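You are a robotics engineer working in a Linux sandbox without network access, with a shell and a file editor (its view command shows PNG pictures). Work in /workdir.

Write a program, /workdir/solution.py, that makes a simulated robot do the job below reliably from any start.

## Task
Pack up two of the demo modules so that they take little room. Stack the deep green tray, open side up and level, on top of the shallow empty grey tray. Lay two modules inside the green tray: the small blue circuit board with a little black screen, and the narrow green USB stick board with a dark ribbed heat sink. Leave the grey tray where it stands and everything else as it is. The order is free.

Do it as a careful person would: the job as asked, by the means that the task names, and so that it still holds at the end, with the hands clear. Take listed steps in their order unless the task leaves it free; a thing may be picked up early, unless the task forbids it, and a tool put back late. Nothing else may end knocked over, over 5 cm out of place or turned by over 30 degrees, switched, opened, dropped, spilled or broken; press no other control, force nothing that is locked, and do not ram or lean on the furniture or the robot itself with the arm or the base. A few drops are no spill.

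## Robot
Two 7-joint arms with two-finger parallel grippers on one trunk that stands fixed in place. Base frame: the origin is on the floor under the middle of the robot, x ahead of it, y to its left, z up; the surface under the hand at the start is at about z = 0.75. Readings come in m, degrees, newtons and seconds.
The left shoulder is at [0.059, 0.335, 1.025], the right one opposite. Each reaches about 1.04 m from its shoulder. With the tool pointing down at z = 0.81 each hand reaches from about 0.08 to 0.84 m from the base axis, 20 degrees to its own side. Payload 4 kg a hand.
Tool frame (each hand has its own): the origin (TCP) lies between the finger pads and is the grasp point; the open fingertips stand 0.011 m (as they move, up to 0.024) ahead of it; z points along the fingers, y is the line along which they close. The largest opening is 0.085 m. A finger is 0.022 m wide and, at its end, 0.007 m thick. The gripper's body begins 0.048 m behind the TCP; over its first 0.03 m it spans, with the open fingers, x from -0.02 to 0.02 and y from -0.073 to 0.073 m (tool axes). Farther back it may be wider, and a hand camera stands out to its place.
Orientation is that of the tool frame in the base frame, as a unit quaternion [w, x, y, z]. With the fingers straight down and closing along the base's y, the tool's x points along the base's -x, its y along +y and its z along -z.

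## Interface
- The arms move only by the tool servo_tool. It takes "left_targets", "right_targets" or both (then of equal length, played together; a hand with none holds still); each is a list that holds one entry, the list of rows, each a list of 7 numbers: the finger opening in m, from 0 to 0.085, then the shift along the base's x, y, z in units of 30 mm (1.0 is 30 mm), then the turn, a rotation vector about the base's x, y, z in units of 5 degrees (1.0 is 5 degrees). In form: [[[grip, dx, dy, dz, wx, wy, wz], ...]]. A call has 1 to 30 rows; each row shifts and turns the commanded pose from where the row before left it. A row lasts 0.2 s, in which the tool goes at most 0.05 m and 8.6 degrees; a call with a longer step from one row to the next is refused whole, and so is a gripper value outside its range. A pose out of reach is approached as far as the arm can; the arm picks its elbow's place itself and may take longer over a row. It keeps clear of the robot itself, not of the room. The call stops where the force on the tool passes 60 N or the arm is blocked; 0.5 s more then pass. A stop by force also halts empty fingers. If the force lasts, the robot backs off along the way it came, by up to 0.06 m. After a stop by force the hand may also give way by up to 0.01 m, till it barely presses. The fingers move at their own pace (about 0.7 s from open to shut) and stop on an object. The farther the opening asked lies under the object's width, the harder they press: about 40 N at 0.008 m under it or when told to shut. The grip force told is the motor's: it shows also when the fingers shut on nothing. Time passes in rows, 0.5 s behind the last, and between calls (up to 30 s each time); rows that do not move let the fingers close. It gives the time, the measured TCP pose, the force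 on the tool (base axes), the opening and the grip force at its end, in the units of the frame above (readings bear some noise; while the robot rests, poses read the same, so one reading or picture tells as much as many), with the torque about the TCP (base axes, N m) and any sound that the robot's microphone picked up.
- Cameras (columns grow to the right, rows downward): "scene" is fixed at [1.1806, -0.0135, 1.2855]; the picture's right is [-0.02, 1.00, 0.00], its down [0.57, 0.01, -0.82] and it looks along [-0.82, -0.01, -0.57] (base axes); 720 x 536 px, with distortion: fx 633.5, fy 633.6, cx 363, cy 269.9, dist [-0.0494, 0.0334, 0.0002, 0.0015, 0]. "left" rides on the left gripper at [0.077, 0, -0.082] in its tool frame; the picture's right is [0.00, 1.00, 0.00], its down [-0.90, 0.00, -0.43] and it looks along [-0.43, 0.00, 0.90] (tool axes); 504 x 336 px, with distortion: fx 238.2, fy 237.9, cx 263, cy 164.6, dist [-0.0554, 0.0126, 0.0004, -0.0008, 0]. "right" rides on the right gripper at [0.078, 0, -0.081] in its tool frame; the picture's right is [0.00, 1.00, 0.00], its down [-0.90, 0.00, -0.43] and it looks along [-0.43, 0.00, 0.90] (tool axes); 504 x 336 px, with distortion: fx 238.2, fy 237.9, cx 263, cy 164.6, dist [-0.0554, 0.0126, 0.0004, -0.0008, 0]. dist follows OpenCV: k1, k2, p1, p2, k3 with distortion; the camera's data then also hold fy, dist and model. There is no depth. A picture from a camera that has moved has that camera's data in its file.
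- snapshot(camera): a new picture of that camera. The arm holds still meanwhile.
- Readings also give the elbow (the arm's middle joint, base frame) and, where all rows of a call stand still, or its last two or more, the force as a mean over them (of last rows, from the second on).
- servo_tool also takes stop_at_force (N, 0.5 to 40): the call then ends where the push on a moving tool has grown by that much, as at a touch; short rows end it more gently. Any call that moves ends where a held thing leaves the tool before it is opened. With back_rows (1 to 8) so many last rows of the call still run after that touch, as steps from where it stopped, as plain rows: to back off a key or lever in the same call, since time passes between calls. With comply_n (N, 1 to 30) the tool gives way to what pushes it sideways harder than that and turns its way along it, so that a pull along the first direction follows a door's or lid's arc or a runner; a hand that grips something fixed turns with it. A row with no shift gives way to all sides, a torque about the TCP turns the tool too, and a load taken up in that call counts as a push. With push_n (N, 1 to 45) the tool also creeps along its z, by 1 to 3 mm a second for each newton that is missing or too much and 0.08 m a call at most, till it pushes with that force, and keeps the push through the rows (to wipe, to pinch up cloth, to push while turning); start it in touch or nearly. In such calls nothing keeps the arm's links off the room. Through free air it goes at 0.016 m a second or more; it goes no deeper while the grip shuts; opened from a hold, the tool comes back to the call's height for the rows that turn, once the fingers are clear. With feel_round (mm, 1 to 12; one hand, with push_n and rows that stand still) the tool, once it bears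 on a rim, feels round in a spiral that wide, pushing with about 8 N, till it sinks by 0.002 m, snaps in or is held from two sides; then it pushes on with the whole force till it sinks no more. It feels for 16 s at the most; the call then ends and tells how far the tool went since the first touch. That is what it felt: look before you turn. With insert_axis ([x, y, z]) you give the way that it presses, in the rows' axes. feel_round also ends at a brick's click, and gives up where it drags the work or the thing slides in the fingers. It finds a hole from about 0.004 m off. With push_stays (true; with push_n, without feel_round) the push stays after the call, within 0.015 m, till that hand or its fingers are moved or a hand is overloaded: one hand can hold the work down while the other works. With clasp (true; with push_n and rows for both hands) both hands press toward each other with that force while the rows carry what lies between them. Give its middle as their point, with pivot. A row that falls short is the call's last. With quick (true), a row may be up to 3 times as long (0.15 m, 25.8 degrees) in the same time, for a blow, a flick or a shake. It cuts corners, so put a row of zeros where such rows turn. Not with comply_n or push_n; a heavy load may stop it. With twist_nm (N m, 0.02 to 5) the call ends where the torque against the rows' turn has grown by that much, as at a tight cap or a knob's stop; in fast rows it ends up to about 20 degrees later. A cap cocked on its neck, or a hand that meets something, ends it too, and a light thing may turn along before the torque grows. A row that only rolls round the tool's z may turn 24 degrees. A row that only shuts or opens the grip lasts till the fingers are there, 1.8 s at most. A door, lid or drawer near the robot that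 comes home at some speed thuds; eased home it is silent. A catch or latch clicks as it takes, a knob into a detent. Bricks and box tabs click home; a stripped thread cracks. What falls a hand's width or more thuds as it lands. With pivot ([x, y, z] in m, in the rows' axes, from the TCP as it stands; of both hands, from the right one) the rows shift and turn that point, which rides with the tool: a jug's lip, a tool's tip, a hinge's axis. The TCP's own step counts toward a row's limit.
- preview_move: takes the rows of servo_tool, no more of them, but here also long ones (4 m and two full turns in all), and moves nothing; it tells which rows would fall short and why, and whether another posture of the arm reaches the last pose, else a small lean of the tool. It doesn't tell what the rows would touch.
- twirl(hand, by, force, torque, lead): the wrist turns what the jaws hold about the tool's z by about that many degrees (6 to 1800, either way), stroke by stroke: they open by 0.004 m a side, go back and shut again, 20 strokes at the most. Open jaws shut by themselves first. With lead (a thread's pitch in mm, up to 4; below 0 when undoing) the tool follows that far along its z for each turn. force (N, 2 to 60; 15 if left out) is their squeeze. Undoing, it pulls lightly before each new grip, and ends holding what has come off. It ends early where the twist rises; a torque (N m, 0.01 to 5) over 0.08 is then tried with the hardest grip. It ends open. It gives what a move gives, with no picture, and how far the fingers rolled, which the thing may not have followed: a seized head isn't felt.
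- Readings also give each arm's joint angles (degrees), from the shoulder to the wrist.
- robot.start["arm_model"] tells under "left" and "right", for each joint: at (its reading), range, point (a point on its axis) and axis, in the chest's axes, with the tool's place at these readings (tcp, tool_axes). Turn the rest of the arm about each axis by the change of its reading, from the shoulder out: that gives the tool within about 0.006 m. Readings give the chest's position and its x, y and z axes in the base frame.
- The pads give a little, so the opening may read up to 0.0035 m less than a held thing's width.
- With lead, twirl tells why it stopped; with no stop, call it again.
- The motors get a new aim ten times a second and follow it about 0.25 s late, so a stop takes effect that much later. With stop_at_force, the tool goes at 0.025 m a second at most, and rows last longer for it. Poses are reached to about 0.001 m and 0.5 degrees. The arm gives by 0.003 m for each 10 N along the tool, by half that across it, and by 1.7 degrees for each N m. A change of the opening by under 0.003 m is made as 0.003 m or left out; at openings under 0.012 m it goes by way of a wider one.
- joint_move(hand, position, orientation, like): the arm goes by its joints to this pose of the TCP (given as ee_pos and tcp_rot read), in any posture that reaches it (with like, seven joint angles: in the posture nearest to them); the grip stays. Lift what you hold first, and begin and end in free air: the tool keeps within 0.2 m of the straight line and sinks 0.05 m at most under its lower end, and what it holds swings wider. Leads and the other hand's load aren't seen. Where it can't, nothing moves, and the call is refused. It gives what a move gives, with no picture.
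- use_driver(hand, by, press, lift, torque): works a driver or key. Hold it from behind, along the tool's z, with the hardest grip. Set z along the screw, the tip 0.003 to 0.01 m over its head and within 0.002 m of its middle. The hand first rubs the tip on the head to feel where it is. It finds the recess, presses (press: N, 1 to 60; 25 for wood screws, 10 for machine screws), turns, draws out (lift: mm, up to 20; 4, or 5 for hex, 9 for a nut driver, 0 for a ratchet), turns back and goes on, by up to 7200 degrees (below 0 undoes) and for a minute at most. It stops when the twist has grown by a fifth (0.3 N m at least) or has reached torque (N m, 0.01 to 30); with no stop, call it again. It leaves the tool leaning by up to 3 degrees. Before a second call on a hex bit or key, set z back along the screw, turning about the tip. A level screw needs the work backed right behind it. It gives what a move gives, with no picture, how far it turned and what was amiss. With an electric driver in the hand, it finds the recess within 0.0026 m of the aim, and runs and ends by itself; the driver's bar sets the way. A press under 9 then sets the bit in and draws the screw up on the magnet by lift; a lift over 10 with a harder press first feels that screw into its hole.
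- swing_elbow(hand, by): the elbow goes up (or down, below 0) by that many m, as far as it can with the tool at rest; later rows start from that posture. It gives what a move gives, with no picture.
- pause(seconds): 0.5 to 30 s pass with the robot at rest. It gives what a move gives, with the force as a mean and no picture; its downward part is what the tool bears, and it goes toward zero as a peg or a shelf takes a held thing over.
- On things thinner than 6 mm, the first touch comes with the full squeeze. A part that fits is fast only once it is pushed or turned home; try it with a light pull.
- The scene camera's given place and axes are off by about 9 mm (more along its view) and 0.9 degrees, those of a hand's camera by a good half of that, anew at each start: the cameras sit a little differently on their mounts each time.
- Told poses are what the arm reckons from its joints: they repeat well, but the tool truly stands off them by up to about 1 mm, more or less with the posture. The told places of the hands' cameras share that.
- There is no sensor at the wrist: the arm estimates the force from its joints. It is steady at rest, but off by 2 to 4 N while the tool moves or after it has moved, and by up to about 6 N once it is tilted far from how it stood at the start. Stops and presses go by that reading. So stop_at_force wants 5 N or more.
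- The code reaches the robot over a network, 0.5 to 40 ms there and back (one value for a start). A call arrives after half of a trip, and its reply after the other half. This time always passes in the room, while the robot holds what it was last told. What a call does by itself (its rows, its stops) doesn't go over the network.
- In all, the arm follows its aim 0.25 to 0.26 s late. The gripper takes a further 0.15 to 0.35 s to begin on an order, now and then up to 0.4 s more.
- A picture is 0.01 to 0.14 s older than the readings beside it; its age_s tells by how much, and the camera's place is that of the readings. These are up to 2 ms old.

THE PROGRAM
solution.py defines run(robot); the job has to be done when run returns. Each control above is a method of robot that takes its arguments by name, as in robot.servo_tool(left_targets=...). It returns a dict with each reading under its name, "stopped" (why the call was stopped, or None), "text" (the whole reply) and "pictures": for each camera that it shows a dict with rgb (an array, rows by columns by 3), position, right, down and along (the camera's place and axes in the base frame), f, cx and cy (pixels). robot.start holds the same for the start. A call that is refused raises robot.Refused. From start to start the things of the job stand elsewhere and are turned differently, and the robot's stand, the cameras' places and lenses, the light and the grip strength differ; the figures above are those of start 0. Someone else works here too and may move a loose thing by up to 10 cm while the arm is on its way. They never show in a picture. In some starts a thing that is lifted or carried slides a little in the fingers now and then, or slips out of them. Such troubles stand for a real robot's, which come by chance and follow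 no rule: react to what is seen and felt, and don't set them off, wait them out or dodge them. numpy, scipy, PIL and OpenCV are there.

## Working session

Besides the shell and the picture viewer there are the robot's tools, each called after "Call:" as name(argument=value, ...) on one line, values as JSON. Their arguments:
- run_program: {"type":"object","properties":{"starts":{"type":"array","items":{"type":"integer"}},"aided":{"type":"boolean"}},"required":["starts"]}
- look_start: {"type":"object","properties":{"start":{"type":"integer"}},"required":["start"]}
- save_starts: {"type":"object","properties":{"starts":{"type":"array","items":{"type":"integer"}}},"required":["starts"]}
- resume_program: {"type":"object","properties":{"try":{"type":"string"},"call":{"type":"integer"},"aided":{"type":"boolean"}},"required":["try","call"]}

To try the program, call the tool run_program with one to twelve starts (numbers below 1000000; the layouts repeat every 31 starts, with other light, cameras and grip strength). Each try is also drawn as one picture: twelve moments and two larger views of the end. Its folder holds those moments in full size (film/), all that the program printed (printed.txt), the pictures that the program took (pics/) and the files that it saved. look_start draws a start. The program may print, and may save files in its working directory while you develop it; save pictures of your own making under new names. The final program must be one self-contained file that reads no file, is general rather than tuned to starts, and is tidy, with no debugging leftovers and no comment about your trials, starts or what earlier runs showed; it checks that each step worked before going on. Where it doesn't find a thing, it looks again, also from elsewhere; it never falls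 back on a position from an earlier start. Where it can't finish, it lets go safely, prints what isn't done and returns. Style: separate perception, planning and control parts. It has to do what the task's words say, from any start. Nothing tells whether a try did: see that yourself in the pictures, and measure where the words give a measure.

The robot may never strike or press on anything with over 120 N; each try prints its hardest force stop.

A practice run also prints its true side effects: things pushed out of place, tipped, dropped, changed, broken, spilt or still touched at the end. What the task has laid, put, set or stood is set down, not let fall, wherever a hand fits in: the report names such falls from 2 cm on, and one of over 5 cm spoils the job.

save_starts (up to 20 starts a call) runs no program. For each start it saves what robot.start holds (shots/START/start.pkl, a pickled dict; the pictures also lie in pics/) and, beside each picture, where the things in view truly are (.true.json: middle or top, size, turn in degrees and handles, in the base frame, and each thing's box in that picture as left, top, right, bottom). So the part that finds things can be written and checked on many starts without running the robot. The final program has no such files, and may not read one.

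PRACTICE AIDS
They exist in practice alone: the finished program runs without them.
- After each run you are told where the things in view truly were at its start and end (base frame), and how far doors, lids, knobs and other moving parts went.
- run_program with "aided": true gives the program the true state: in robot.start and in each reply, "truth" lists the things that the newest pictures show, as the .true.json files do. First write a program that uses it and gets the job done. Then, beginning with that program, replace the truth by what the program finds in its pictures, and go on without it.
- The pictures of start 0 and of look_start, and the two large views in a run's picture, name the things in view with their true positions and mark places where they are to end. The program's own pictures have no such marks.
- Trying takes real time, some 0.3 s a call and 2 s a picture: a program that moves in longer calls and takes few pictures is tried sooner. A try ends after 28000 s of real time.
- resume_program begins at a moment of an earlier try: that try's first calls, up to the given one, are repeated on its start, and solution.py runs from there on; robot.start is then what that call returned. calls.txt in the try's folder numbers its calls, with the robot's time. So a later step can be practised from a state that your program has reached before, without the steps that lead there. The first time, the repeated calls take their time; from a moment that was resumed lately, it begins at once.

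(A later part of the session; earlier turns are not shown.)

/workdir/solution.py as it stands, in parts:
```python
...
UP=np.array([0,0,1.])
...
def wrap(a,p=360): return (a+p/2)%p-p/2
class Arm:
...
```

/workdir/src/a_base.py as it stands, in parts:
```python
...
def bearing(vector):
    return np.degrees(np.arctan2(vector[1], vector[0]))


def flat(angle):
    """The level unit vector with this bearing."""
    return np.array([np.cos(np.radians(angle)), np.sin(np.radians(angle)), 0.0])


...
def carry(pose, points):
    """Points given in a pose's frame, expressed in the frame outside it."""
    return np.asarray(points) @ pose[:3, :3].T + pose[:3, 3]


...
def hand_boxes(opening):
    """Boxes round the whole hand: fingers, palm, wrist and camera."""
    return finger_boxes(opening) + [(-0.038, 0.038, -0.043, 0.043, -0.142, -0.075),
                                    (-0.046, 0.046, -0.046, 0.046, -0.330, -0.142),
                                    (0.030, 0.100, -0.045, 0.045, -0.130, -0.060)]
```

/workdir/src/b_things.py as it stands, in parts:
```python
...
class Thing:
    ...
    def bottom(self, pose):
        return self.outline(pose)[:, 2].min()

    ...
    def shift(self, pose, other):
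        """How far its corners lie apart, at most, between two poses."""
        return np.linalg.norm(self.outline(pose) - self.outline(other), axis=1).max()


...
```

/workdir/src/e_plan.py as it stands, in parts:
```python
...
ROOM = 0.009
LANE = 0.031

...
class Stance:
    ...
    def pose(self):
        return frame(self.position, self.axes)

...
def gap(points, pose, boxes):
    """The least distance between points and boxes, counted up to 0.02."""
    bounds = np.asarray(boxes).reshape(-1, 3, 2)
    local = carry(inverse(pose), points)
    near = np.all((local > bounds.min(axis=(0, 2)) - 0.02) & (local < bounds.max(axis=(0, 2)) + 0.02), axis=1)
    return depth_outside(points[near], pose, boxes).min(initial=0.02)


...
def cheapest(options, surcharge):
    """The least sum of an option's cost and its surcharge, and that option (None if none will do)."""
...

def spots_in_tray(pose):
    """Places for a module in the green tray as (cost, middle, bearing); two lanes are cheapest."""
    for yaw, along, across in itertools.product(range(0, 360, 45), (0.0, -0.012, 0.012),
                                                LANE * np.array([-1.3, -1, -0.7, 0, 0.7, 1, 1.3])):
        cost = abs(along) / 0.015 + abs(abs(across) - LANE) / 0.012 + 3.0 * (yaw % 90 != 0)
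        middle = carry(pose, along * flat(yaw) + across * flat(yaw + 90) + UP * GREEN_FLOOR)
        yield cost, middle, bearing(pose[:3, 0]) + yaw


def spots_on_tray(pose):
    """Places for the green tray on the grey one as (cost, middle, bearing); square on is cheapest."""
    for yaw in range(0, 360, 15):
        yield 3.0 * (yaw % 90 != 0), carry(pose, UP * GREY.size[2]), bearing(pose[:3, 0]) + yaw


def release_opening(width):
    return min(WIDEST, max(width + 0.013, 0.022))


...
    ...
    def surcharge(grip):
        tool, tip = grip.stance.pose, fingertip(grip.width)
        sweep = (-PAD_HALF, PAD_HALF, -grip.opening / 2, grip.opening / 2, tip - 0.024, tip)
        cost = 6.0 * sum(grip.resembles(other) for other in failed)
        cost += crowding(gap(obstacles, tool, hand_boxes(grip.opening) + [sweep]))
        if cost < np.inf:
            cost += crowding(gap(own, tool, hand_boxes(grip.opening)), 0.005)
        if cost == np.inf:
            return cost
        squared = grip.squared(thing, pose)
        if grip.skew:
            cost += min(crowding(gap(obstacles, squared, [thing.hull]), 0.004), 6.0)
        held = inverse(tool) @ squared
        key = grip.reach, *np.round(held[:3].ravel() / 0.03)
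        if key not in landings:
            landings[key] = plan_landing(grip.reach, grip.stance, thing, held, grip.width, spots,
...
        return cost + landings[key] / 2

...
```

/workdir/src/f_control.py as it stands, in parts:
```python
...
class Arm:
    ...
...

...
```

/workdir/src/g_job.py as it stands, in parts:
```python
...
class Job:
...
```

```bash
    def measured(self):
        w, x, y, z = self.reading[f"{self.side}_tcp_rot"]
        return frame(self.reading[f"{self.side}_ee_pos"], Rotation.from_quat([x, y, z, w]).as_matrix())

    @property
    def stance(self):
        return stance_of(self.aim[:3, 3], self.aim[:3, :3])

    @property
    def opening(self):
        return self.reading[f"{self.side}_opening"]

    def play(self, poses, **guard):
        """Run through poses, one a row. Gives the reason if the arm stopped or fell short, else None."""
        self.resting = False
        for first in range(0, len(poses), 30):
            rows, before = [], self.aim
            for pose in poses[first:first + 30]:
                spin = Rotation.from_matrix(pose[:3, :3] @ before[:3, :3].T).as_rotvec(degrees=True)
                rows.append([self.opening_asked, *((pose - before)[:3, 3] / 0.03).tolist(), *(spin / 5).tolist()])
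                before = pose
            self.reading = self.robot.servo_tool(**{f"{self.side}_targets": [rows]}, **guard)
            self.aim = before
            reason = self.reading["stopped"]
            if not reason and np.linalg.norm((self.measured() - self.aim)[:3, 3]) > 0.006:
                reason = "the arm fell short"
            if reason:
                self.aim = self.measured()
                return reason
        return None

    def move(self, *stops, step=FAST):
        """Go through stances in free air."""
        path, start = [], self.stance
        roll = self.roll_sense * self.reading[f"{self.side}_joint angles"][6]
        swivel = roll + wrap(self.reach.swivel(start) - roll)
        for stop in stops:
            path += self.reach.between(start, stop, step, swivel)
            path.append(path[-1])
            start, swivel = stop, None
        reason = self.play([stance.pose for stance in path])
        if reason:
            raise Setback(reason)

    def lower(self, stance):
        """Go down to a stance, stopping at a touch. Gives how much too high the hand ended."""
        path = self.reach.between(self.stance, stance, GENTLE)
        self.play([one.pose for one in path], stop_at_force=TOUCH)
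        return self.measured()[2, 3] - stance.position[2]

    def set_fingers(self, opening):
        self.opening_asked = float(opening)
        self.play([self.aim])
        self.play([self.aim])

    def rise(self):
        """Lift the hand straight up until it is clear of all that lies on the table."""
        if self.aim[2, 3] < TABLE + 0.11:
            self.move(self.stance.at_height(TABLE + 0.11), step=CAREFUL)

    def travel(self, stance):
        """Go somewhere with an empty, wide open hand."""
        self.rise()
        self.opening_asked = WIDEST
        self.move(stance)
        if self.opening < WIDEST - 0.001:
            self.set_fingers(WIDEST)

    def rest(self):
        if not self.resting:
            self.travel(self.reach.rest())
            self.resting = True

    def look(self):
        return self.camera.view(self.robot.snapshot(camera=self.side)["pictures"][self.side], self.opening)
E
cat > src/g_job.py <<'E'


# ======================================================================================
# The job: what is known of the table, and the steps with their checks
# ======================================================================================

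ROUNDS = 14
TRIES = 6
FINGER_SIGHT = np.array([0.0, 0.0, fingertip(WIDEST)]) - CAMERA_AT


class Table:
    """Where the things of the job were last seen, and the tops of whatever else stands about."""

    def __init__(self):
        self.poses = {}
        self.clutter = np.zeros((0, 3))

    def floors(self, thing):
        """The heights that a thing may rest at."""
        if thing is GREY:
            return [TABLE]
        if thing is GREEN:
            return [TABLE, TABLE + GREY.size[2]]
        return [TABLE] + ([GREEN.middle(self.poses[GREEN])[2] - GREEN.size[2] / 2 + GREEN_FLOOR]
                          if GREEN in self.poses else [])

    def unobstructed(self, view, thing):
        """A view without the things that may lie on top of this one."""
        above = THINGS[THINGS.index(thing) + 1:] if thing.is_tray else ()
        return view.without([other.outline(self.poses[other]) for other in above if other in self.poses])

    def unexplained(self, points):
        for thing, pose in self.poses.items():
            points = points[depth_outside(points, pose, [thing.hull]) > 0.008]
        return points

    def add_survey(self, points, middle):
        kept = np.linalg.norm(self.clutter[:, :2] - middle[:2], axis=1) > 0.06
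        self.clutter = self.unexplained(np.concatenate([self.clutter[kept], points]))

    def obstacles(self, *left_out):
        bodies = [body_points(thing, pose) for thing, pose in self.poses.items() if thing not in left_out]
        return np.concatenate([pillars(self.unexplained(self.clutter)), *bodies])

    def is_laid(self, module):
        """Whether a module lies down in the green tray."""
        if module not in self.poses or GREEN not in self.poses:
            return False
        outline = module.outline(inverse(self.poses[GREEN]) @ self.poses[module])
        return np.abs(outline[:, :2]).max() < GREEN.size[0] / 2 + 0.002 and outline[:, 2].max() < GREEN.size[2] + 0.004

    def is_stacked(self):
        """Whether the green tray stands level and well centred on the grey one."""
        if GREEN not in self.poses or GREY not in self.poses:
            return False
        pose = inverse(self.poses[GREY]) @ self.poses[GREEN]
        return (np.hypot(*pose[:2, 3]) < 0.012 and abs(pose[2, 3] - GREY.size[2]) < 0.006
                and pose[2, 2] > np.cos(np.radians(3)))

    def undone(self):
        return [module for module in MODULES if not self.is_laid(module)] + ([] if self.is_stacked() else [GREEN])

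    def spots(self, thing):
        return list(spots_on_tray(self.poses[GREY]) if thing is GREEN else spots_in_tray(self.poses[GREEN]))


class Job:
    def __init__(self, robot):
        self.robot, self.table = robot, Table()
        self.arms = {side: Arm(robot, side) for side in ("left", "right")}
        self.scene = Camera(robot.start["pictures"]["scene"])
        self.first_views = {side: arm.camera.view(robot.start["pictures"][side], arm.opening)
                            for side, arm in self.arms.items()}
        self.first_views["scene"] = self.scene.view(robot.start["pictures"]["scene"])
        self.dropped, self.failed_grips = set(), []
        self.setbacks = dict.fromkeys(THINGS, 0)

    # ---- Looking ----

    def use(self, side):
        """Get one arm ready for work and the other out of its way."""
        for arm in self.arms.values():
            if arm.side != side:
                arm.rest()
        arm = self.arms[side]
        if not arm.camera.calibrated:
            self.calibrate(arm)
        return arm

    def calibrate(self, arm):
        """Hold the open fingers against bright table to learn how the camera sits."""
        views = [self.first_views[arm.side]]
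        spot = brightest_ground(views[0], arm.reach.shoulder + [0.5, -arm.reach.shoulder[1] / 3, 0])
        for swivel in (0, 35, -35, 70, -70):
            arm.travel(arm.reach.watching(spot, 0.22, FINGER_SIGHT, swivel))
            views.append(arm.look())
            arm.camera.calibrate(views)
            if arm.camera.calibrated:
                return
        arm.camera.calibrated = True

    def nearest_side(self, point):
        """The arm for looking at a point: the nearest, with a liking for the one that is at work."""
        return min(self.arms.values(),
                   key=lambda arm: np.linalg.norm(arm.reach.shoulder - point) + 0.08 * arm.resting).side

    def overviews(self):
        """Fresh views of the whole table: from the room's camera, then from both hands held high."""
        for arm in self.arms.values():
            arm.rest()
        yield self.scene.view(self.robot.snapshot(camera="scene")["pictures"]["scene"])
        for side, (distance, tilt), angle in itertools.product(self.arms, ((0.45, 30), (0.62, 42)), (-35, 0, 35)):
            arm = self.use(side)
            heading = angle * np.sign(arm.reach.shoulder[1])
            arm.travel(Stance(arm.reach.shoulder + distance * flat(heading) + UP * 0.05, heading, tilt))
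            yield arm.look()

    def lies(self, thing):
        return LIES if thing in self.dropped and not thing.is_tray else LIES[:1]

    def leads(self, thing):
        """Places where a thing may be, the likeliest first."""
        if thing in self.table.poses:
            yield thing.middle(self.table.poses[thing])
        else:
            sightings = [one for view in self.first_views.values() for one in detect(view, thing)]
            for sighting in sorted(sightings, key=lambda one: -one.quality)[:3]:
                yield thing.middle(sighting.pose)
        for view in self.overviews():
            for sighting in detect(view, thing, TABLE, self.lies(thing))[:2]:
                yield thing.middle(sighting.pose)

    def recognise(self, views, thing):
        """The pose of a thing in some close views, or None if it isn't clearly there."""
        views = [self.table.unobstructed(view, thing) for view in views]
        floors, best = self.table.floors(thing), Sighting(None)
        if thing in self.table.poses:
            best = measure(views, thing, self.table.poses[thing], floors)
        if best.quality < 0.85:
            for guess in detect(views[0], thing, floors[-1], self.lies(thing))[:3]:
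                best = max(best, measure(views, thing, guess.pose, floors), key=lambda one: one.quality)
        return best.pose if best.sure else None

    def inspect(self, thing, point):
        """Look closely at a place. If the thing is there, note its pose and what stands round it."""
        arm = self.use(self.nearest_side(point))
        arm.travel(arm.reach.watching(point))
        views = [arm.look()]
        pose = self.recognise(views, thing)
        if pose is None:
            return None
        self.table.poses[thing] = pose
        if np.linalg.norm((thing.middle(pose) - point)[:2]) > 0.03:
            point = thing.middle(pose)
            arm.travel(arm.reach.watching(point))
            views = [arm.look()]
        for stance in survey_ring(arm.stance):
            arm.move(stance)
            views.append(arm.look())
        self.table.add_survey(raised_points(views, point), point)
        pose = self.recognise(views, thing)
        if pose is None:
            raise Setback(f"the {thing.name} changed while it was being looked at")
        self.table.poses[thing] = pose
        return views

    def locate(self, thing):
        """Find a thing, looking wherever it may be. Gives the close views of it."""
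        tried = []
        for point in self.leads(thing):
            within_reach = min(np.linalg.norm(arm.reach.shoulder - point) for arm in self.arms.values()) < 1.1
            if within_reach and all(np.linalg.norm((point - other)[:2]) > 0.05 for other in tried):
                tried.append(point)
                views = self.inspect(thing, point)
                if views:
                    return views
        self.setbacks[thing] += TRIES // 2
        raise Setback(f"the {thing.name} is nowhere to be seen")

    def take_stock(self):
        """Look at the green tray: where it stands and which modules are in it."""
        views = self.locate(GREEN)
        for module in MODULES:
            expected = self.table.is_laid(module)
            pose = self.recognise(views, module)
            if pose is not None:
                self.table.poses[module] = pose
            elif expected:
                self.dropped.add(module)
                del self.table.poses[module]

    # ---- Handling ----

    def approach(self, arm, thing, grip):
        """Bring the open fingers down round a thing, looking on the way. Gives the grip as taken."""
        arm.rise()
        arm.opening_asked = grip.opening
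        arm.move(grip.stance.at_height(max(TABLE + 0.11, grip.stance.position[2] + HOVER)))
        for height in (HOVER, thing.size[2] + 0.01, 0.0):
            if height:
                arm.move(grip.stance.moved(UP * height), step=CAREFUL)
            else:
                arm.move(grip.stance.at_height(arm.stance.position[2]), step=CAREFUL)
                if arm.lower(grip.stance) > 0.003:
                    self.failed_grips.append(grip)
                    raise Setback(f"the hand touched something above the {thing.name}")
            before = self.table.poses[thing]
            seen = fit([self.table.unobstructed(arm.look(), thing)], thing, before)
            if seen.quality < 0.6 or thing.shift(before, seen.pose) > (0.012 if height else 0.007):
                raise Setback(f"the {thing.name} is not where it was")
            self.table.poses[thing] = seen.pose
            if height:
                grip = replace(grip, stance=grip.stance.following(before, seen.pose))
        return grip

    def close_on(self, arm, thing, grip):
        """Shut the fingers and check that they hold the thing. Gives its pose in the tool frame."""
        arm.set_fingers(max(0.0, grip.width - 0.010))
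        if not max(0.001, grip.width - 0.006) < arm.opening < grip.width + 0.008:
            self.failed_grips.append(grip)
            raise Setback(f"the fingers didn't close well on the {thing.name}")
        expected = grip.squared(thing, self.table.poses[thing])
        seen = fit([self.table.unobstructed(arm.look(), thing)], thing, expected)
        self.move_record(thing, seen.pose if seen.quality > 0.6 else expected)
        return inverse(arm.aim) @ self.table.poses[thing]

    def move_record(self, thing, pose):
        """Note a thing's new pose; what lies in the green tray goes along with it."""
        change = pose @ inverse(self.table.poses[thing])
        for one in [thing] + [module for module in MODULES if thing is GREEN and self.table.is_laid(module)]:
            self.table.poses[one] = change @ self.table.poses[one]

    def carry_through(self, arm, thing, held, stops):
        """Move with a thing in the hand and check that it is still there. Gives its pose in the tool frame."""
        opening = arm.opening
        try:
            arm.move(*stops, step=CAREFUL)
        finally:
            self.move_record(thing, arm.aim @ held)
        seen = fit([self.table.unobstructed(arm.look(), thing)], thing, self.table.poses[thing], FREE)
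        if arm.opening < max(0.0008, opening - 0.0065):
            raise Setback(f"the {thing.name} slipped out of the fingers")
        if seen.sure and thing.shift(seen.pose, self.table.poses[thing]) > 0.005:
            self.move_record(thing, seen.pose)
        return inverse(arm.aim) @ self.table.poses[thing]

    def set_down(self, arm, thing, held, stance):
        """Lower a held thing until it bears on what is under it, and let go."""
        arm.move(stance.moved(UP * 0.008), step=CAREFUL / 2)
        too_high = arm.lower(stance.moved(-UP * 0.002))
        self.move_record(thing, arm.aim @ held)
        arm.move(arm.stance.moved(UP * 0.0015))
        return too_high

    def transfer(self, thing):
        """Put a module in the green tray, or the green tray on the grey one."""
        table, support = self.table, GREY if thing is GREEN else GREEN
        if thing is not GREEN:
            self.locate(thing)
        elif GREY not in table.poses or GREY.shift(table.poses[GREY], table.poses[GREEN]) > 0.15:
            self.locate(GREY)
        load = [thing] + [module for module in MODULES if thing is GREEN and table.is_laid(module)]
        ignored = (thing, GREY) if thing is GREEN else (thing,)
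        reaches = [arm.reach for arm in self.arms.values()]
        grip = plan_grip(reaches, thing, table.poses[thing], table.spots(thing), table.obstacles(thing),
                         table.obstacles(*load, *ignored), self.failed_grips)
        if grip is None:
            self.setbacks[thing] += 1
            raise Setback(f"no hand can get at the {thing.name}")
        arm = self.use(grip.reach.side)
        grip = self.approach(arm, thing, grip)
        try:
            held = self.close_on(arm, thing, grip)
            for stage in ("lift", "bring", "adjust"):
                landing = plan_landing(arm.reach, arm.stance, thing, held, grip.width, table.spots(thing),
                                       table.obstacles(*load, *ignored))[1]
                route = landing and plan_route(arm.reach, arm.stance, landing, thing, held, grip.width,
                                               table.obstacles(*load))
                if not route:
                    raise Setback(f"there is no clear way for the {thing.name}")
                if stage == "adjust":
                    arm.move(*route, step=CAREFUL)
                else:
                    held = self.carry_through(arm, thing, held, route[:1] if stage == "lift" else route)
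            self.set_down(arm, thing, held, landing)
        except Setback:
            self.dropped.add(thing)
            raise
        finally:
            arm.set_fingers(release_opening(grip.width))
            arm.rise()

    def work(self):
        """Take stock and do the next step, until nothing is left or nothing more can be tried."""
        for arm in self.arms.values():
            arm.rest()
        for _ in range(ROUNDS):
            thing = GREEN
            try:
                self.take_stock()
                undone = self.table.undone()
                hopeful = [one for one in undone if self.setbacks[one] < TRIES]
                if not hopeful:
                    return undone
                thing = min(hopeful, key=lambda one: self.setbacks[one] // 3)
                self.transfer(thing)
            except Setback as setback:
                print(f"Trying again: {setback}.")
                self.setbacks[thing] += 1
        return self.table.undone()


def run(robot):
    job = Job(robot)
    undone = job.work()
    for arm in job.arms.values():
        arm.rest()
    for thing in undone:
        print(f"Not done: the {thing.name} is not " + ("on the grey tray." if thing is GREEN else "in the green tray."))
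    if not undone:
        print("Done: both modules lie in the green tray, which stands on the grey tray.")
E
python3 - <<'E'
s=open('/workdir/src/e_plan.py').read()
s=s.replace("def plan_grip(reaches, thing, pose, spots, obstacles, failed):","def plan_grip(reaches, thing, pose, spots, obstacles, obstacles_at_spots, failed):")
s=s.replace("""            landings[key] = plan_landing(grip.reach, grip.stance, thing, held, grip.width, spots, obstacles)[0]""","""            landings[key] = plan_landing(grip.reach, grip.stance, thing, held, grip.width, spots,
                                         obstacles_at_spots)[0]""")
s=s.replace("def bite(tilt, width):","@functools.lru_cache(maxsize=None)\ndef bite(tilt, width):")
open('/workdir/src/e_plan.py','w').write(s)
s=open('/workdir/src/a_base.py').read()
s=s.replace("import copy\n","import copy\nimport functools\n")
open('/workdir/src/a_base.py','w').write(s)
s=open('/workdir/dev/pl.py').read()
s=s.replace("src/[a-d]*.py","src/[a-g]*.py")
open('/workdir/dev/pl.py','w').write(s)
E
cat > dev/t_plan.py <<'E'
exec(open('dev/pl.py').read())
import json
for n in range(31):
    st=pickle.load(open('shots/%d/start.pkl'%n,'rb')); T={}
    for f in glob.glob('shots/%d/**/*.true.json'%n,recursive=True):
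        j=json.load(open(f)); j=j if isinstance(j,list) else j.get('things',j.get('truth'))
        T.update(true_poses(j))
    if len(T)<4: print(n,'missing',[t.name for t in THINGS if t not in T]); continue
    R=[Reach(h,np.add(st['arm_model'][h]['point'][1],st['chest position'])) for h in ('left','right')]
    tb=Table(); tb.poses=T; out=[]
    for th in (BOARD,STICK,GREEN):
        t0=time.time()
        load_=[th]+([*MODULES] if th is GREEN else []); ign=(GREY,) if th is GREEN else ()
        g=plan_grip(R,th,T[th],tb.spots(th),tb.obstacles(th),tb.obstacles(*load_,*ign),[])
        if g is None: out.append('NONE'); continue
        held=inverse(g.stance.pose)@g.squared(th,T[th])
        c,l=plan_landing(g.reach,g.stance,th,held,g.width,tb.spots(th),tb.obstacles(*load_,*ign))
        r=plan_route(g.reach,g.stance,l,th,held,g.width,tb.obstacles(*load_))
        tb.dummy=0; ch=(l.pose@held)@inverse(T[th])
        if th is GREEN:
            for m in MODULES: T[m]=ch@T[m]
        T[th]=l.pose@held
        out.append('%s w%2.0f o%2.0f sk%3d t%2d sw%4.0f>%4.0f c%.1f r%d/%2.0f %.0fs'%(g.reach.side[0],g.width*1000,g.opening*1000,g.skew,g.stance.tilt,g.reach.swivel(g.stance),g.reach.swivel(l),c,len(r),(th.bottom(r[0].pose@held)-TABLE)*1000,time.time()-t0))
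    print('%2d'%n,' | '.join(out),tb.undone())
E
python3 dev/t_plan.py
```

```text
 0 r w29 o49 sk -5 t15 sw  59>  64 c3.2 r2/37 1s | l w26 o44 sk  0 t 0 sw -71> -50 c5.1 r2/37 13s | r w 3 o25 sk  0 t 0 sw -21> -14 c1.2 r2/32 0s []
 1 r w29 o47 sk  0 t30 sw  -3>  29 c3.7 r2/37 2s | l w26 o44 sk  0 t 0 sw -72> -92 c6.3 r2/37 15s | r w 3 o25 sk  0 t 0 sw  33>  73 c2.9 r2/32 0s []
 2 l w29 o51 sk 10 t35 sw -49> -26 c4.7 r2/37 2s | l w26 o44 sk  0 t 0 sw -81> -21 c7.1 r2/37 14s | r w 3 o25 sk  0 t 0 sw   8>  -8 c2.2 r2/32 0s []
 3 r w29 o49 sk -5 t25 sw  52>  49 c2.8 r2/37 1s | l w26 o44 sk  0 t 0 sw -75> -68 c5.6 r2/37 13s | r w 3 o25 sk  0 t 0 sw -37> -38 c2.1 r2/32 0s []
 4 l w29 o49 sk -5 t15 sw  17>  36 c3.2 r3/37 1s | l w26 o44 sk  0 t 0 sw -72>  39 c6.1 r2/37 12s | r w 3 o25 sk  0 t 0 sw  59>  33 c2.6 r2/32 0s []
 5 l w29 o47 sk  0 t20 sw  -6>  22 c3.8 r2/37 2s | l w26 o44 sk  0 t 0 sw -81>  26 c6.3 r2/37 14s | r w 3 o25 sk  0 t 0 sw  42>  21 c1.8 r2/32 0s []
 6 l w29 o54 sk 15 t40 sw -47> -31 c4.3 r2/37 1s | l w26 o44 sk  0 t 0 sw -82> -26 c5.4 r2/37 11s | r w 3 o25 sk  0 t10 sw   9>  55 c2.9 r2/32 0s []
 7 l w29 o47 sk  0 t10 sw  14>  35 c2.7 r2/37 1s | l w26 o44 sk  0 t 0 sw -75>  38 c6.1 r2/37 18s | r w 3 o25 sk  0 t 0 sw  60>  42 c1.5 r2/32 0s []
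 8 l w66 o85 sk  0 t20 sw -10>  33 c3.2 r2/37 2s | l w26 o44 sk  0 t 0 sw -81> -52 c4.1 r2/37 7s | r w 3 o25 sk  0 t 0 sw  53> -11 c2.5 r2/32 0s []
 9 r w29 o47 sk  0 t35 sw   7>  37 c4.3 r2/37 2s | l w26 o44 sk  0 t 0 sw -73> -88 c6.3 r2/37 12s | r w 3 o25 sk  0 t 0 sw -51>  26 c3.4 r2/32 0s []
10 l w29 o47 sk  0 t15 sw  37>  41 c4.4 r2/37 3s | l w26 o44 sk  0 t 5 sw -76>  43 c8.0 r2/37 18s | r w 3 o25 sk  0 t 0 sw -28> -24 c2.1 r2/32 0s []
11 l w66 o85 sk  0 t15 sw  -6>   6 c2.1 r2/37 2s | l w26 o44 sk  0 t 0 sw -81> -82 c4.4 r2/37 9s | r w 3 o25 sk  0 t 0 sw  31>  45 c2.3 r2/32 0s []
12 l w29 o47 sk  0 t10 sw -13>  10 c2.5 r2/37 1s | l w26 o44 sk  0 t 0 sw -80>  14 c5.7 r2/37 13s | l w 3 o25 sk  0 t 0 sw   5>  46 c2.0 r2/32 0s []
13 l w66 o85 sk  0 t25 sw  -2> -11 c2.7 r2/37 1s | r w26 o44 sk  0 t20 sw  52>  25 c4.4 r2/37 11s | r w 3 o25 sk  0 t10 sw  28>   3 c2.7 r2/32 0s []
14 r w29 o51 sk-10 t35 sw  51>  48 c3.7 r2/37 1s | l w26 o44 sk  0 t 0 sw -72> -70 c6.5 r2/37 11s | r w 3 o25 sk  0 t 0 sw -38> -22 c1.8 r2/32 0s []
15 l w29 o54 sk 15 t35 sw -49> -45 c4.6 r2/37 2s | l w26 o44 sk  0 t 0 sw -71> -40 c5.9 r2/37 13s | r w 3 o25 sk  0 t 0 sw -19>  28 c2.2 r2/32 0s []
16 l w29 o54 sk 15 t45 sw -38> -25 c6.4 r2/37 2s | l w26 o44 sk  0 t 0 sw -71> -20 c6.1 r2/37 16s | r w 3 o25 sk  0 t 0 sw   9> -14 c2.3 r2/32 0s []
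17 l w29 o47 sk  0 t35 sw  -2>  22 c5.1 r2/37 2s | l w26 o44 sk  0 t 0 sw -77>  26 c5.8 r2/37 14s | r w 3 o25 sk  0 t 0 sw  44>  19 c1.6 r2/32 0s []
18 l w29 o49 sk  5 t20 sw -24>  -4 c3.0 r3/37 2s | l w26 o44 sk  0 t 0 sw -80>   1 c6.0 r2/37 18s | r w 3 o25 sk  0 t 0 sw  29>  48 c1.9 r2/32 0s []
19 r w29 o51 sk-10 t35 sw  49>  18 c4.1 r2/37 2s | l w26 o44 sk  0 t 0 sw -72>  75 c7.9 r2/37 19s | r w 3 o25 sk  0 t 0 sw  23>  14 c1.9 r2/32 0s []
20 l w29 o49 sk -5 t20 sw  55>  24 c3.0 r2/37 2s | l w26 o44 sk  0 t 0 sw -75>  27 c5.9 r2/37 12s | r w 3 o25 sk  0 t 0 sw  51>   6 c2.6 r2/32 0s []
21 l w66 o85 sk  0 t30 sw   5> -17 c2.9 r2/37 1s | l w26 o44 sk  0 t 0 sw  98>  73 c4.6 r2/37 5s | r w 3 o25 sk  0 t 5 sw  12>  14 c2.5 r2/32 0s []
22 l w29 o51 sk 10 t30 sw -45> -43 c5.7 r2/37 2s | l w26 o44 sk  0 t 5 sw -77> -39 c7.7 r2/37 14s | r w 3 o25 sk  0 t 0 sw  -5>  10 c1.4 r2/32 0s []
23 l w29 o47 sk  0 t10 sw -34> -13 c2.5 r2/37 1s | l w26 o44 sk  0 t 0 sw -75>  -8 c5.9 r2/37 17s | r w 3 o25 sk  0 t 0 sw  21>   6 c3.4 r2/32 0s []
24 l w29 o54 sk 15 t30 sw -56> -60 c4.7 r2/37 2s | l w26 o44 sk  0 t 0 sw -77> -56 c6.5 r2/37 15s | r w 3 o25 sk  0 t 0 sw -26>  -0 c1.9 r2/32 0s []
25 l w66 o85 sk  0 t35 sw  20>  18 c3.1 r2/40 1s | l w26 o44 sk  0 t 0 sw -77> -69 c4.3 r2/37 8s | r w 3 o25 sk  0 t 0 sw  43>  24 c2.2 r2/32 0s []
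26 l w29 o47 sk  0 t35 sw   8>  33 c4.0 r2/37 2s | r w26 o48 sk-10 t30 sw  45> -16 c6.6 r2/37 10s | r w 3 o25 sk  0 t 0 sw  70>  -1 c2.5 r2/32 0s []
27 l w29 o47 sk  0 t35 sw  15> -26 c6.0 r2/37 2s | l w26 o44 sk  0 t20 sw -74> -22 c8.6 r2/37 10s | r w 3 o25 sk  0 t 0 sw   7>  18 c2.1 r2/32 0s []
28 l w66 o85 sk -5 t45 sw  20>  17 c3.8 r2/37 1s | l w26 o44 sk  0 t 0 sw -77> -70 c3.8 r2/37 5s | r w 3 o25 sk  0 t 0 sw  51>  39 c2.2 r2/32 0s []
29 l w29 o47 sk  0 t25 sw  10>  20 c3.6 r2/37 2s | l w26 o44 sk  0 t 0 sw -72>  24 c5.7 r2/37 15s | r w 3 o25 sk  0 t 0 sw  38>  56 c1.8 r2/32 0s []
30 l w29 o47 sk  0 t10 sw  31>  -6 c4.2 r2/37 3s | l w26 o44 sk  0 t 0 sw -83>  -0 c6.4 r2/37 16s | l w 3 o25 sk  0 t15 sw -12>  17 c2.6 r2/32 0s []
```

```bash
cd /workdir && python3 - <<'E'
s=open('src/e_plan.py').read()
old=s[s.index("def spots_in_tray"):s.index("def spots_on_tray")]
s=s.replace(old,'''def spots_in_tray(pose, module):
    """Places for a module in the green tray as (cost, middle, bearing); those that leave most room are cheapest."""
    end = 0.053 - module.size[0] / 2
    for yaw, along, across in itertools.product(range(0, 360, 45), end * np.array([-1.5, -1, 0, 1, 1.5]),
                                                LANE * np.array([-1.3, -1, -0.7, 0, 0.7, 1, 1.3])):
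        cost = abs(abs(along) - end) / 0.015 + abs(abs(across) - LANE) / 0.012 + 3.0 * (yaw % 90 != 0)
        middle = carry(pose, along * flat(yaw) + across * flat(yaw + 90) + UP * GREEN_FLOOR)
        yield cost, middle, bearing(pose[:3, 0]) + yaw


''')
s=s.replace("LANE = 0.031","LANE = 0.026").replace("max(width + 0.013, 0.022)","max(width + 0.011, 0.022)")
s=s.replace("return cost + landings[key] / 2","return cost + max(0.0, landings[key] - 4) / 2")
open('src/e_plan.py','w').write(s)
s=open('src/g_job.py').read()
s=s.replace("""        return list(spots_on_tray(self.poses[GREY]) if thing is GREEN else spots_in_tray(self.poses[GREEN]))""","""        return list(spots_on_tray(self.poses[GREY]) if thing is GREEN else spots_in_tray(self.poses[GREEN], thing))""")
open('src/g_job.py','w').write(s)
E
cat > dev/tail.py <<'E'


# ---------------- development logging ----------------
import pickle, time, traceback
_NAMES = {'blue signer board': BOARD, 'green stick miner': STICK, 'green dice tray': GREEN, 'grey plate tray': GREY}
_T, _LINES, _VIEWS, _STATE = {}, [], [], {'t': 0, 'n': 0, 'pics': 0}
_SHORT = {BOARD: 'board', STICK: 'stick', GREEN: 'green', GREY: 'grey'}
def _say(*a): _LINES.append('%3d %5.1f ' % (_STATE['n'], _STATE['t']) + ' '.join(str(x) for x in a))
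def _mm(v): return '(' + ' '.join('%.0f' % (1000 * x) for x in v) + ')'
def _upd(r):
    for t in r.get('truth') or []:
        if t['name'] in _NAMES and 'centre' in t: _T[_NAMES[t['name']]] = t
def _err(th, pose):
    if pose is None: return 'None'
    s = _mm(th.middle(pose)) + ' y%.0f l%.0f' % (bearing(pose[:3, 0]), np.degrees(np.arccos(np.clip(pose[2, 2], -1, 1))))
    if th in _T:
        t = _T[th]
        s += ' E' + _mm(th.middle(pose) - t['centre']) + '%.0f T%.0f' % (wrap(bearing(pose[:3, 0]) - t['yaw'] - 90 * (th is STICK), 90 if th.is_tray else 360), t['tilt'])
    return s
def _st(s): return _mm(s.position) + ' h%.0f t%.0f' % (s.heading, s.tilt)
class _Proxy:
    def __init__(s, robot): s._r = robot; s.start = robot.start; s.Refused = robot.Refused; _upd(robot.start)
    def __getattr__(s, name):
        def call(**k):
            r = getattr(s._r, name)(**k); _STATE['n'] += 1; _STATE['t'] = r.get('t', _STATE['t']); _upd(r)
            if name == 'snapshot': _STATE['pics'] += 1; _STATE['truth'] = r.get('truth')
            odd = [l for l in r['text'].split('\n') if not l.startswith(('left_', 'right_', 't:', 'chest', 'left joints', 'right joints', 'truth'))]
            if name != 'snapshot' and (r.get('stopped') or any('sound' in l or 'reach' in l for l in odd)): _say('   reply', r.get('stopped'), [l[:150] for l in odd])
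            return r
        return call
_fit = fit
_LAST = {}
def fit(views, thing, pose, freedom=RESTING, sigmas=(4, 4, 2.5, 1.5, 1)):
    s = _fit(views, thing, pose, freedom, sigmas); _LAST['fit'] = s
    import sys
    who = sys._getframe(1).f_code.co_name
    if who not in ('<listcomp>', 'detect', 'measure'): _say('   fit', who, _SHORT[thing], 'q%.2f s%.2f d%.0f' % (s.quality, s.share, 1000 * thing.shift(pose, s.pose)), _err(thing, s.pose))
    return s
_measure = measure
def measure(views, thing, pose, floors):
    s = _measure(views, thing, pose, floors)
    if s.quality > 0.55: _say('   measure', len(views), _SHORT[thing], 'q%.2f s%.2f' % (s.quality, s.share), _err(thing, s.pose))
    return s
def _wrap(owner, name, before=None, after=None):
    f = getattr(owner, name) if owner else globals()[name]
    def g(*a, **k):
        if before: _say(before(*a))
        t0 = time.process_time(); r = f(*a, **k); dt = time.process_time() - t0
        if after:
            m = after(r, *a)
            if m: _say(m, '[%.0fs]' % dt if dt > 3 else '')
        return r
    setattr(owner, name, g) if owner else globals().__setitem__(name, g)
_wrap(Job, 'transfer', before=lambda j, th: 'TRANSFER ' + _SHORT[th])
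_wrap(Job, 'inspect', before=lambda j, th, p: ' inspect %s %s' % (_SHORT[th], _mm(p)))
_wrap(Camera, 'calibrate', after=lambda r, c, v: ' calibrate %d %s %s' % (len(v), c.calibrated, _mm(c.mount_error[:3, 3])))
_wrap(None, 'plan_grip', after=lambda g, *a: ' grip ' + ('None' if g is None else '%s %s w%.0f o%.0f sk%d gap%.0f' % (g.reach.side, _st(g.stance), g.width * 1000, g.opening * 1000, g.skew, 1000 * gap(a[4], g.stance.pose, hand_boxes(g.opening)))))
_wrap(None, 'plan_route', after=lambda r, reach, start, goal, th, held, *a: ' route ' + ('None' if r is None else '%d level %.0f to %s' % (len(r), 1000 * (th.bottom(r[0].pose @ held) - TABLE), _st(goal))))
_wrap(Arm, 'lower', after=lambda r, a, s: '  lowered %.1f F%s' % (1000 * r, a.reading[a.side + '_ft_force']))
_wrap(Arm, 'set_fingers', after=lambda r, a, o: None if o == WIDEST and a.aim[2, 3] > 0.85 else '  fingers %.0f -> %.1f' % (1000 * o, 1000 * a.opening))
_look = Arm.look
def _look2(a):
    v = _look(a)
    _VIEWS.append(dict(n=_STATE['n'], side=a.side, rgb=v.rgb.clip(0, 255).astype(np.uint8), open=(v.open * 255).astype(np.uint8), pose=v.pose, tool=v.tool, lens=v.lens, truth=_STATE.get('truth'), poses={_SHORT[k]: p for k, p in _STATE['job'].table.poses.items()}, opening=a.opening, joints=a.reading[a.side + '_joint angles']))
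    return v
Arm.look = _look2
_init = Job.__init__
def _init2(j, robot): _STATE['job'] = j; _init(j, robot)
Job.__init__ = _init2
_print = print
def print(*a): _say('PRINT', *a); _print(*a)
_run = run
def run(robot):
    try: _run(_Proxy(robot))
    except Exception:
        _say(traceback.format_exc()); _print(traceback.format_exc()[-700:])
    finally:
        _say('END pics', _STATE['pics'])
        open('log.txt', 'w').write('\n'.join(_LINES) + '\n')
        pickle.dump(dict(views=_VIEWS, clutter=_STATE['job'].table.clutter), open('log.pkl', 'wb'))
E
cat > dev/build.sh <<'E'
#!/bin/bash
cd /workdir
if [ "$1" = final ]; then cat src/[a-g]*.py > solution.py; else cat src/[a-g]*.py dev/tail.py $2 > solution.py; fi
python3 -m py_compile solution.py && rm -rf __pycache__ && wc -l solution.py
E
chmod +x dev/build.sh; dev/build.sh dev; python3 dev/t_plan.py | sed -n '1,4p;14p;17p;27,31p'
```

```text
1377 solution.py
 0 r w29 o49 sk -5 t15 sw  59>  66 c2.6 r2/37 1s | l w26 o44 sk  0 t 0 sw -71> -51 c2.5 r2/37 2s | l w 3 o25 sk  0 t 0 sw -49> -39 c2.3 r2/32 0s []
 1 r w29 o47 sk  0 t30 sw  -3>  29 c3.2 r2/37 1s | l w26 o44 sk  0 t 0 sw -72> -91 c3.0 r2/37 2s | r w 3 o25 sk  0 t 0 sw  21> -26 c3.0 r2/32 0s []
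 2 l w29 o49 sk  5 t40 sw -54> -26 c4.5 r2/37 1s | l w26 o44 sk  0 t 0 sw -81> -21 c4.1 r2/37 3s | r w 3 o25 sk  0 t 0 sw -89>  -8 c2.4 r2/32 0s []
 3 r w29 o49 sk -5 t25 sw  52>  48 c2.2 r2/37 1s | l w26 o44 sk  0 t 0 sw -75> -67 c2.3 r2/37 3s | r w 3 o25 sk  0 t 0 sw  43>  38 c1.9 r2/32 0s []
13 l w66 o85 sk  0 t25 sw  -2> -11 c4.0 r2/37 1s | r w26 o44 sk  0 t20 sw  52>  25 c3.4 r2/37 7s | r w 3 o25 sk  0 t 0 sw  17>  -9 c2.2 r2/32 0s []
16 l w29 o54 sk 15 t45 sw -38> -26 c5.2 r2/37 2s | l w26 o44 sk  0 t 0 sw -71> -20 c3.0 r2/37 2s | r w 3 o25 sk  0 t 0 sw -87> -14 c2.5 r2/32 0s []
26 l w29 o47 sk  0 t35 sw   8>  32 c3.3 r2/37 1s | l w26 o48 sk-10 t20 sw  97>  37 c4.3 r2/37 4s | r w 3 o25 sk  0 t 5 sw -12>  15 c2.4 r2/32 0s []
27 l w29 o47 sk  0 t35 sw  15> -27 c5.3 r2/37 2s | l w26 o44 sk  0 t25 sw -74> -22 c4.8 r2/37 2s | r w 3 o25 sk  0 t 0 sw -76> -63 c2.5 r2/32 0s []
28 l w66 o85 sk -5 t45 sw  20>  18 c5.1 r2/37 1s | l w26 o44 sk  0 t 0 sw -77> -71 c2.7 r2/37 2s | r w 3 o25 sk  0 t 5 sw -31> -40 c2.7 r2/32 0s []
29 l w29 o47 sk  0 t25 sw  10>  19 c3.1 r2/37 1s | l w26 o44 sk  0 t 0 sw -72>  23 c3.1 r2/37 3s | r w 3 o25 sk  0 t 0 sw -41> -24 c1.5 r2/32 0s []
30 l w29 o47 sk  0 t10 sw  31>  -7 c3.7 r2/37 2s | l w26 o44 sk  0 t 0 sw -83>  -1 c3.8 r2/37 3s | l w 3 o25 sk  0 t10 sw   4> -66 c3.2 r2/32 0s []
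```

Call:
run_program(starts=[3], aided=true)

```text
start 3: the program ran to its end; ended at 494 s after 348 calls; force stops 0; side effects: none; picture: runs/008_start3/film.png
truly, at the start (base frame, m): green dice tray middle [0.612, 0.006, 0.764], turned 79.0 degrees; grey plate tray middle [0.497, -0.218, 0.756], turned -120.0 degrees; blue signer board middle [0.76, 0.024, 0.759], turned 84.0 degrees; green dice tray top [0.612, 0.006, 0.752], turned 169.0 degrees; green stick miner middle [0.619, 0.208, 0.758], turned 0.0 degrees; round power plug middle [0.809, -0.235, 0.755], turned 90.0 degrees; black touchscreen wallet middle [0.816, -0.137, 0.756], turned -169.0 degrees; orange opening pick middle [0.827, -0.104, 0.751], turned 176.0 degrees
truly, at the end (base frame, m): green dice tray middle [0.612, 0.006, 0.764], turned 79.0 degrees; grey plate tray middle [0.497, -0.218, 0.756], turned -120.0 degrees; blue signer board middle [0.592, -0.006, 0.76], turned 80.0 degrees; green dice tray top [0.612, 0.006, 0.752], turned 169.0 degrees; green stick miner middle [0.662, 0.242, 0.763], turned 146.0 degrees; spray bottle trigger middle [0.51, -0.738, 0.975], turned to -0.0 degrees (shut 0.0, open 20.0); spray bottle middle [0.51, -0.775, 0.885], turned -90.0 degrees
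truly, parts that move: spray bottle trigger turns from 0 (shut) to 20 (open) degrees: -0 at the start, -0 to -0 on the way, -0 at the end; cased miner fan turns from 0 (shut) to 360 (open) degrees: 0 at the start, 0 to 0 on the way, 0 at the end; wallet on key slides from 0 (shut) to 1 (open) mm: -0 at the start, -0 to -0 on the way, -0 at the end; wallet ok key slides from 0 (shut) to 1 (open) mm: -0 at the start, -0 to -0 on the way, -0 at the end; touchscreen wallet side button slides from 0 (shut) to 0 (open) mm: -0 at the start, -0 to -0 on the way, -0 at the end; signer select button slides from 0 (shut) to 0 (open) mm: -0 at the start, -0 to -0 on the way, -0 at the end; cased miner reset button slides from 0 (shut) to 1 (open) mm: -0 at the start, -0 to -0 on the way, -0 at the end; cased miner page button slides from 0 (shut) to 1 (open) mm: -0 at the start, -0 to -0 on the way, -0 at the end
Trying again: stopped in row 5 (right hand): the held thing left the tool; the commanded pose is now the measured one.
Trying again: stopped in row 4 (left hand): the held thing left the tool; the commanded pose is now the measured one.
Trying again: the USB stick board changed while it was being looked at.
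Trying again: the USB stick board changed while it was being looked at.
Trying again: no hand can get at the green tray.
Trying again: no hand can get at the green tray.
Trying again: no hand can get at the USB stick board.
Trying again: no hand can get at the USB stick board.
Trying again: no hand can get at the green tray.
Not done: the USB stick board is not in the green tray.
Not done: the green tray is not on the grey tray.
```

```bash
cd /workdir && head -90 runs/008_start3/log.txt | cut -c1-170
```

```text
  2  11.6  inspect green (629 -2 764)
  4  15.5  calibrate 2 False (0 0 0) 
  6  17.3  calibrate 3 False (0 0 0) 
  8  20.2  calibrate 4 False (0 0 0) 
 10  24.0  calibrate 5 False (0 0 0) 
 12  28.7  calibrate 6 False (0 0 0) 
 14  32.3    measure 1 green q0.97 s0.99 (612 8 764) y79 l0 E(-0 2 0)-0 T0
 24  38.7    measure 6 green q0.96 s1.00 (612 8 764) y79 l0 E(-0 2 0)0 T0
 24  38.7    measure 6 board q0.90 s0.95 (762 26 760) y85 l0 E(2 2 1)1 T0
 24  38.7    measure 6 stick q0.71 s0.77 (619 217 760) y90 l0 E(-0 9 2)0 T90
 24  38.7 TRANSFER board
 24  38.7  inspect board (762 26 760)
 26  45.8    measure 1 board q0.94 s0.97 (760 25 760) y84 l0 E(-0 1 1)-0 T0
 36  51.5    measure 6 board q0.92 s0.99 (760 26 760) y84 l0 E(-0 2 1)0 T0
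 36  51.5  grip right (759 20 781) h84 t30 w29 o47 sk0 gap7 
 39  57.6    fit approach board q0.92 s0.97 d4 (759 22 760) y84 l0 E(-1 -2 1)0 T0
 41  59.0    fit approach board q0.91 s0.95 d1 (759 21 760) y85 l0 E(-1 -3 1)1 T0
 43  62.1   lowered -0.7 F[1.3, -0.3, -0.2] 
 44  62.1    fit approach board q0.89 s0.95 d1 (760 21 760) y84 l0 E(-0 -3 1)0 T0
 46  64.2   fingers 19 -> 28.3 
 47  64.2    fit close_on board q0.89 s0.86 d0 (759 21 760) y85 l0 E(-1 -3 1)1 T0
 47  64.2  route 2 level 64 to (632 -22 781) h79 t30 
 48  66.5    reply stopped in row 5 (right hand): the held thing left the tool; the commanded pose is now the measured one ['stopped in row 5 (right hand): the held thing
 50  68.3   fingers 40 -> 40.4 
 51  69.2 PRINT Trying again: stopped in row 5 (right hand): the held thing left the tool; the commanded pose is now the measured one.
 51  69.2  inspect green (612 8 764)
 53  71.8    measure 1 green q0.97 s1.00 (611 8 764) y79 l0 E(-1 2 0)0 T0
 63  77.6    measure 6 green q0.97 s1.00 (612 8 764) y79 l0 E(0 2 0)-0 T0
 63  77.6    measure 6 board q0.76 s0.90 (766 25 767) y87 l66 E(5 2 8)3 T0
 63  77.6    measure 6 board q0.89 s0.94 (762 25 760) y85 l0 E(1 2 1)1 T0
 63  77.6    measure 6 board q0.82 s0.82 (614 -63 766) y-11 l90 E(-147 -86 7)-95 T0
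 63  77.6    measure 6 board q0.82 s0.82 (615 -64 766) y169 l90 E(-146 -87 7)85 T0
 63  77.6    measure 6 stick q0.69 s0.77 (619 217 760) y90 l0 E(0 9 2)-0 T90
 63  77.6 TRANSFER board
 63  77.6  inspect board (762 25 760)
 65  87.0    measure 1 board q0.95 s0.97 (761 25 760) y84 l0 E(-0 2 1)0 T0
 75  93.0    measure 6 board q0.93 s0.98 (760 25 764) y85 l8 E(-1 2 5)1 T0
 75  93.0  grip right (760 17 784) h90 t40 w31 o51 sk5 gap8 
 78  98.5    fit approach board q0.94 s0.97 d5 (759 21 764) y85 l8 E(-2 -2 5)1 T0
 80  99.9    fit approach board q0.93 s0.96 d1 (759 20 764) y85 l8 E(-2 -3 5)1 T0
 82 102.9   lowered 0.2 F[1.3, -0.9, 0.8] 
 83 102.9    fit approach board q0.91 s0.96 d1 (760 20 764) y85 l8 E(-1 -3 5)1 T0
 85 105.7   fingers 21 -> 29.3 
 86 105.7    fit close_on board q0.91 s0.86 d4 (759 20 764) y84 l8 E(-1 -4 5)0 T0
 86 105.7  route 3 level 61 to (583 -15 782) h85 t41 
 88 108.2    fit carry_through board q0.92 s0.86 d5 (759 20 821) y84 l2 E(-0 -3 4)-0 T0
 88 108.2  route 3 level 61 to (583 -15 782) h85 t41 
 90 113.3    fit carry_through board q0.90 s0.86 d6 (583 -7 822) y79 l4 E(-1 -3 6)0 T1
 90 113.3  route 2 level 13 to (590 -15 781) h84 t38 
 93 117.5    reply stopped in row 3 (right hand): the force on the tool changed by as much as was asked; the commanded pose now lies on the row's line, as far along as th
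 93 117.5   lowered 7.5 F[0.5, -1.0, 0.8] 
 96 120.3   fingers 42 -> 41.5 
 97 122.0  inspect green (612 8 764)
 99 124.3    measure 1 green q0.97 s0.89 (612 8 764) y79 l0 E(-0 2 0)0 T0
109 130.1    measure 6 green q0.97 s0.90 (612 8 764) y79 l0 E(-0 2 0)-0 T0
109 130.1    measure 6 board q0.93 s0.98 (591 -4 766) y80 l10 E(-1 2 6)-0 T0
109 130.1    measure 6 stick q0.68 s0.78 (619 217 760) y90 l0 E(0 9 2)-0 T90
109 130.1 TRANSFER stick
109 130.1  inspect stick (638 200 758)
112 142.5  calibrate 2 True (-1 -8 9) 
114 144.1    measure 1 stick q0.94 s0.82 (620 210 760) y91 l0 E(1 2 2)1 T90
124 150.2    measure 6 stick q0.91 s0.85 (620 211 758) y90 l0 E(1 3 0)0 T90
124 150.2  grip left (620 192 777) h85 t0 w26 o46 sk-5 gap20 [19s]
127 175.4    fit approach stick q0.90 s0.81 d1 (619 210 758) y90 l0 E(-0 2 0)0 T90
129 176.8    fit approach stick q0.89 s0.80 d0 (619 210 758) y90 l0 E(-0 2 0)-0 T90
131 179.8   lowered 0.6 F[0.3, -1.0, 0.3] 
132 179.8    fit approach stick q0.84 s0.77 d3 (619 212 758) y92 l0 E(0 4 0)2 T90
134 182.4   fingers 16 -> 24.8 
135 182.4    fit close_on stick q0.88 s0.69 d2 (621 210 758) y86 l0 E(1 3 0)1 T90
135 182.4  route 2 level 49 to (637 38 779) h258 t0 [4s]
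136 188.1    reply stopped in row 4 (left hand): the held thing left the tool; the commanded pose is now the measured one ['heard: thud', 'stopped in row 4 (left hand): t
138 190.2   fingers 37 -> 36.7 
139 191.3 PRINT Trying again: stopped in row 4 (left hand): the held thing left the tool; the commanded pose is now the measured one.
139 191.3  inspect green (612 8 764)
141 195.2    measure 1 green q0.97 s0.88 (612 6 764) y79 l0 E(-0 0 0)-0 T0
151 201.0    measure 6 green q0.96 s0.89 (612 7 764) y79 l0 E(-0 1 0)-0 T0
151 201.0    measure 6 board q0.94 s0.98 (591 -4 760) y80 l0 E(-1 2 0)-0 T0
151 201.0 TRANSFER stick
151 201.0  inspect stick (620 213 809)
155 213.4  inspect stick (662 -83 763)
157 223.6    measure 1 stick q0.61 s0.55 (687 -31 765) y-100 l90 E(25 -273 2)24 T90
157 223.6    measure 1 stick q0.73 s0.89 (664 -46 761) y-101 l180 E(2 -288 -2)23 T90
157 223.6  inspect stick (679 55 758)
159 227.4    measure 1 stick q0.67 s0.28 (632 36 904) y56 l71 E(-30 -206 141)180 T90
162 236.3  inspect stick (547 -26 759)
164 242.8    measure 1 stick q0.66 s0.04 (656 242 797) y50 l70 E(-6 -0 34)174 T90
164 242.8    measure 1 stick q0.61 s0.52 (632 -79 765) y-12 l90 E(-30 -321 2)112 T90
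168 253.2  inspect stick (447 527 763)
170 259.6    measure 1 stick q0.86 s0.50 (453 490 795) y-89 l96 E(-209 248 32)35 T90
170 259.6    measure 1 stick q0.72 s0.56 (450 478 765) y-90 l90 E(-212 236 2)34 T90
```

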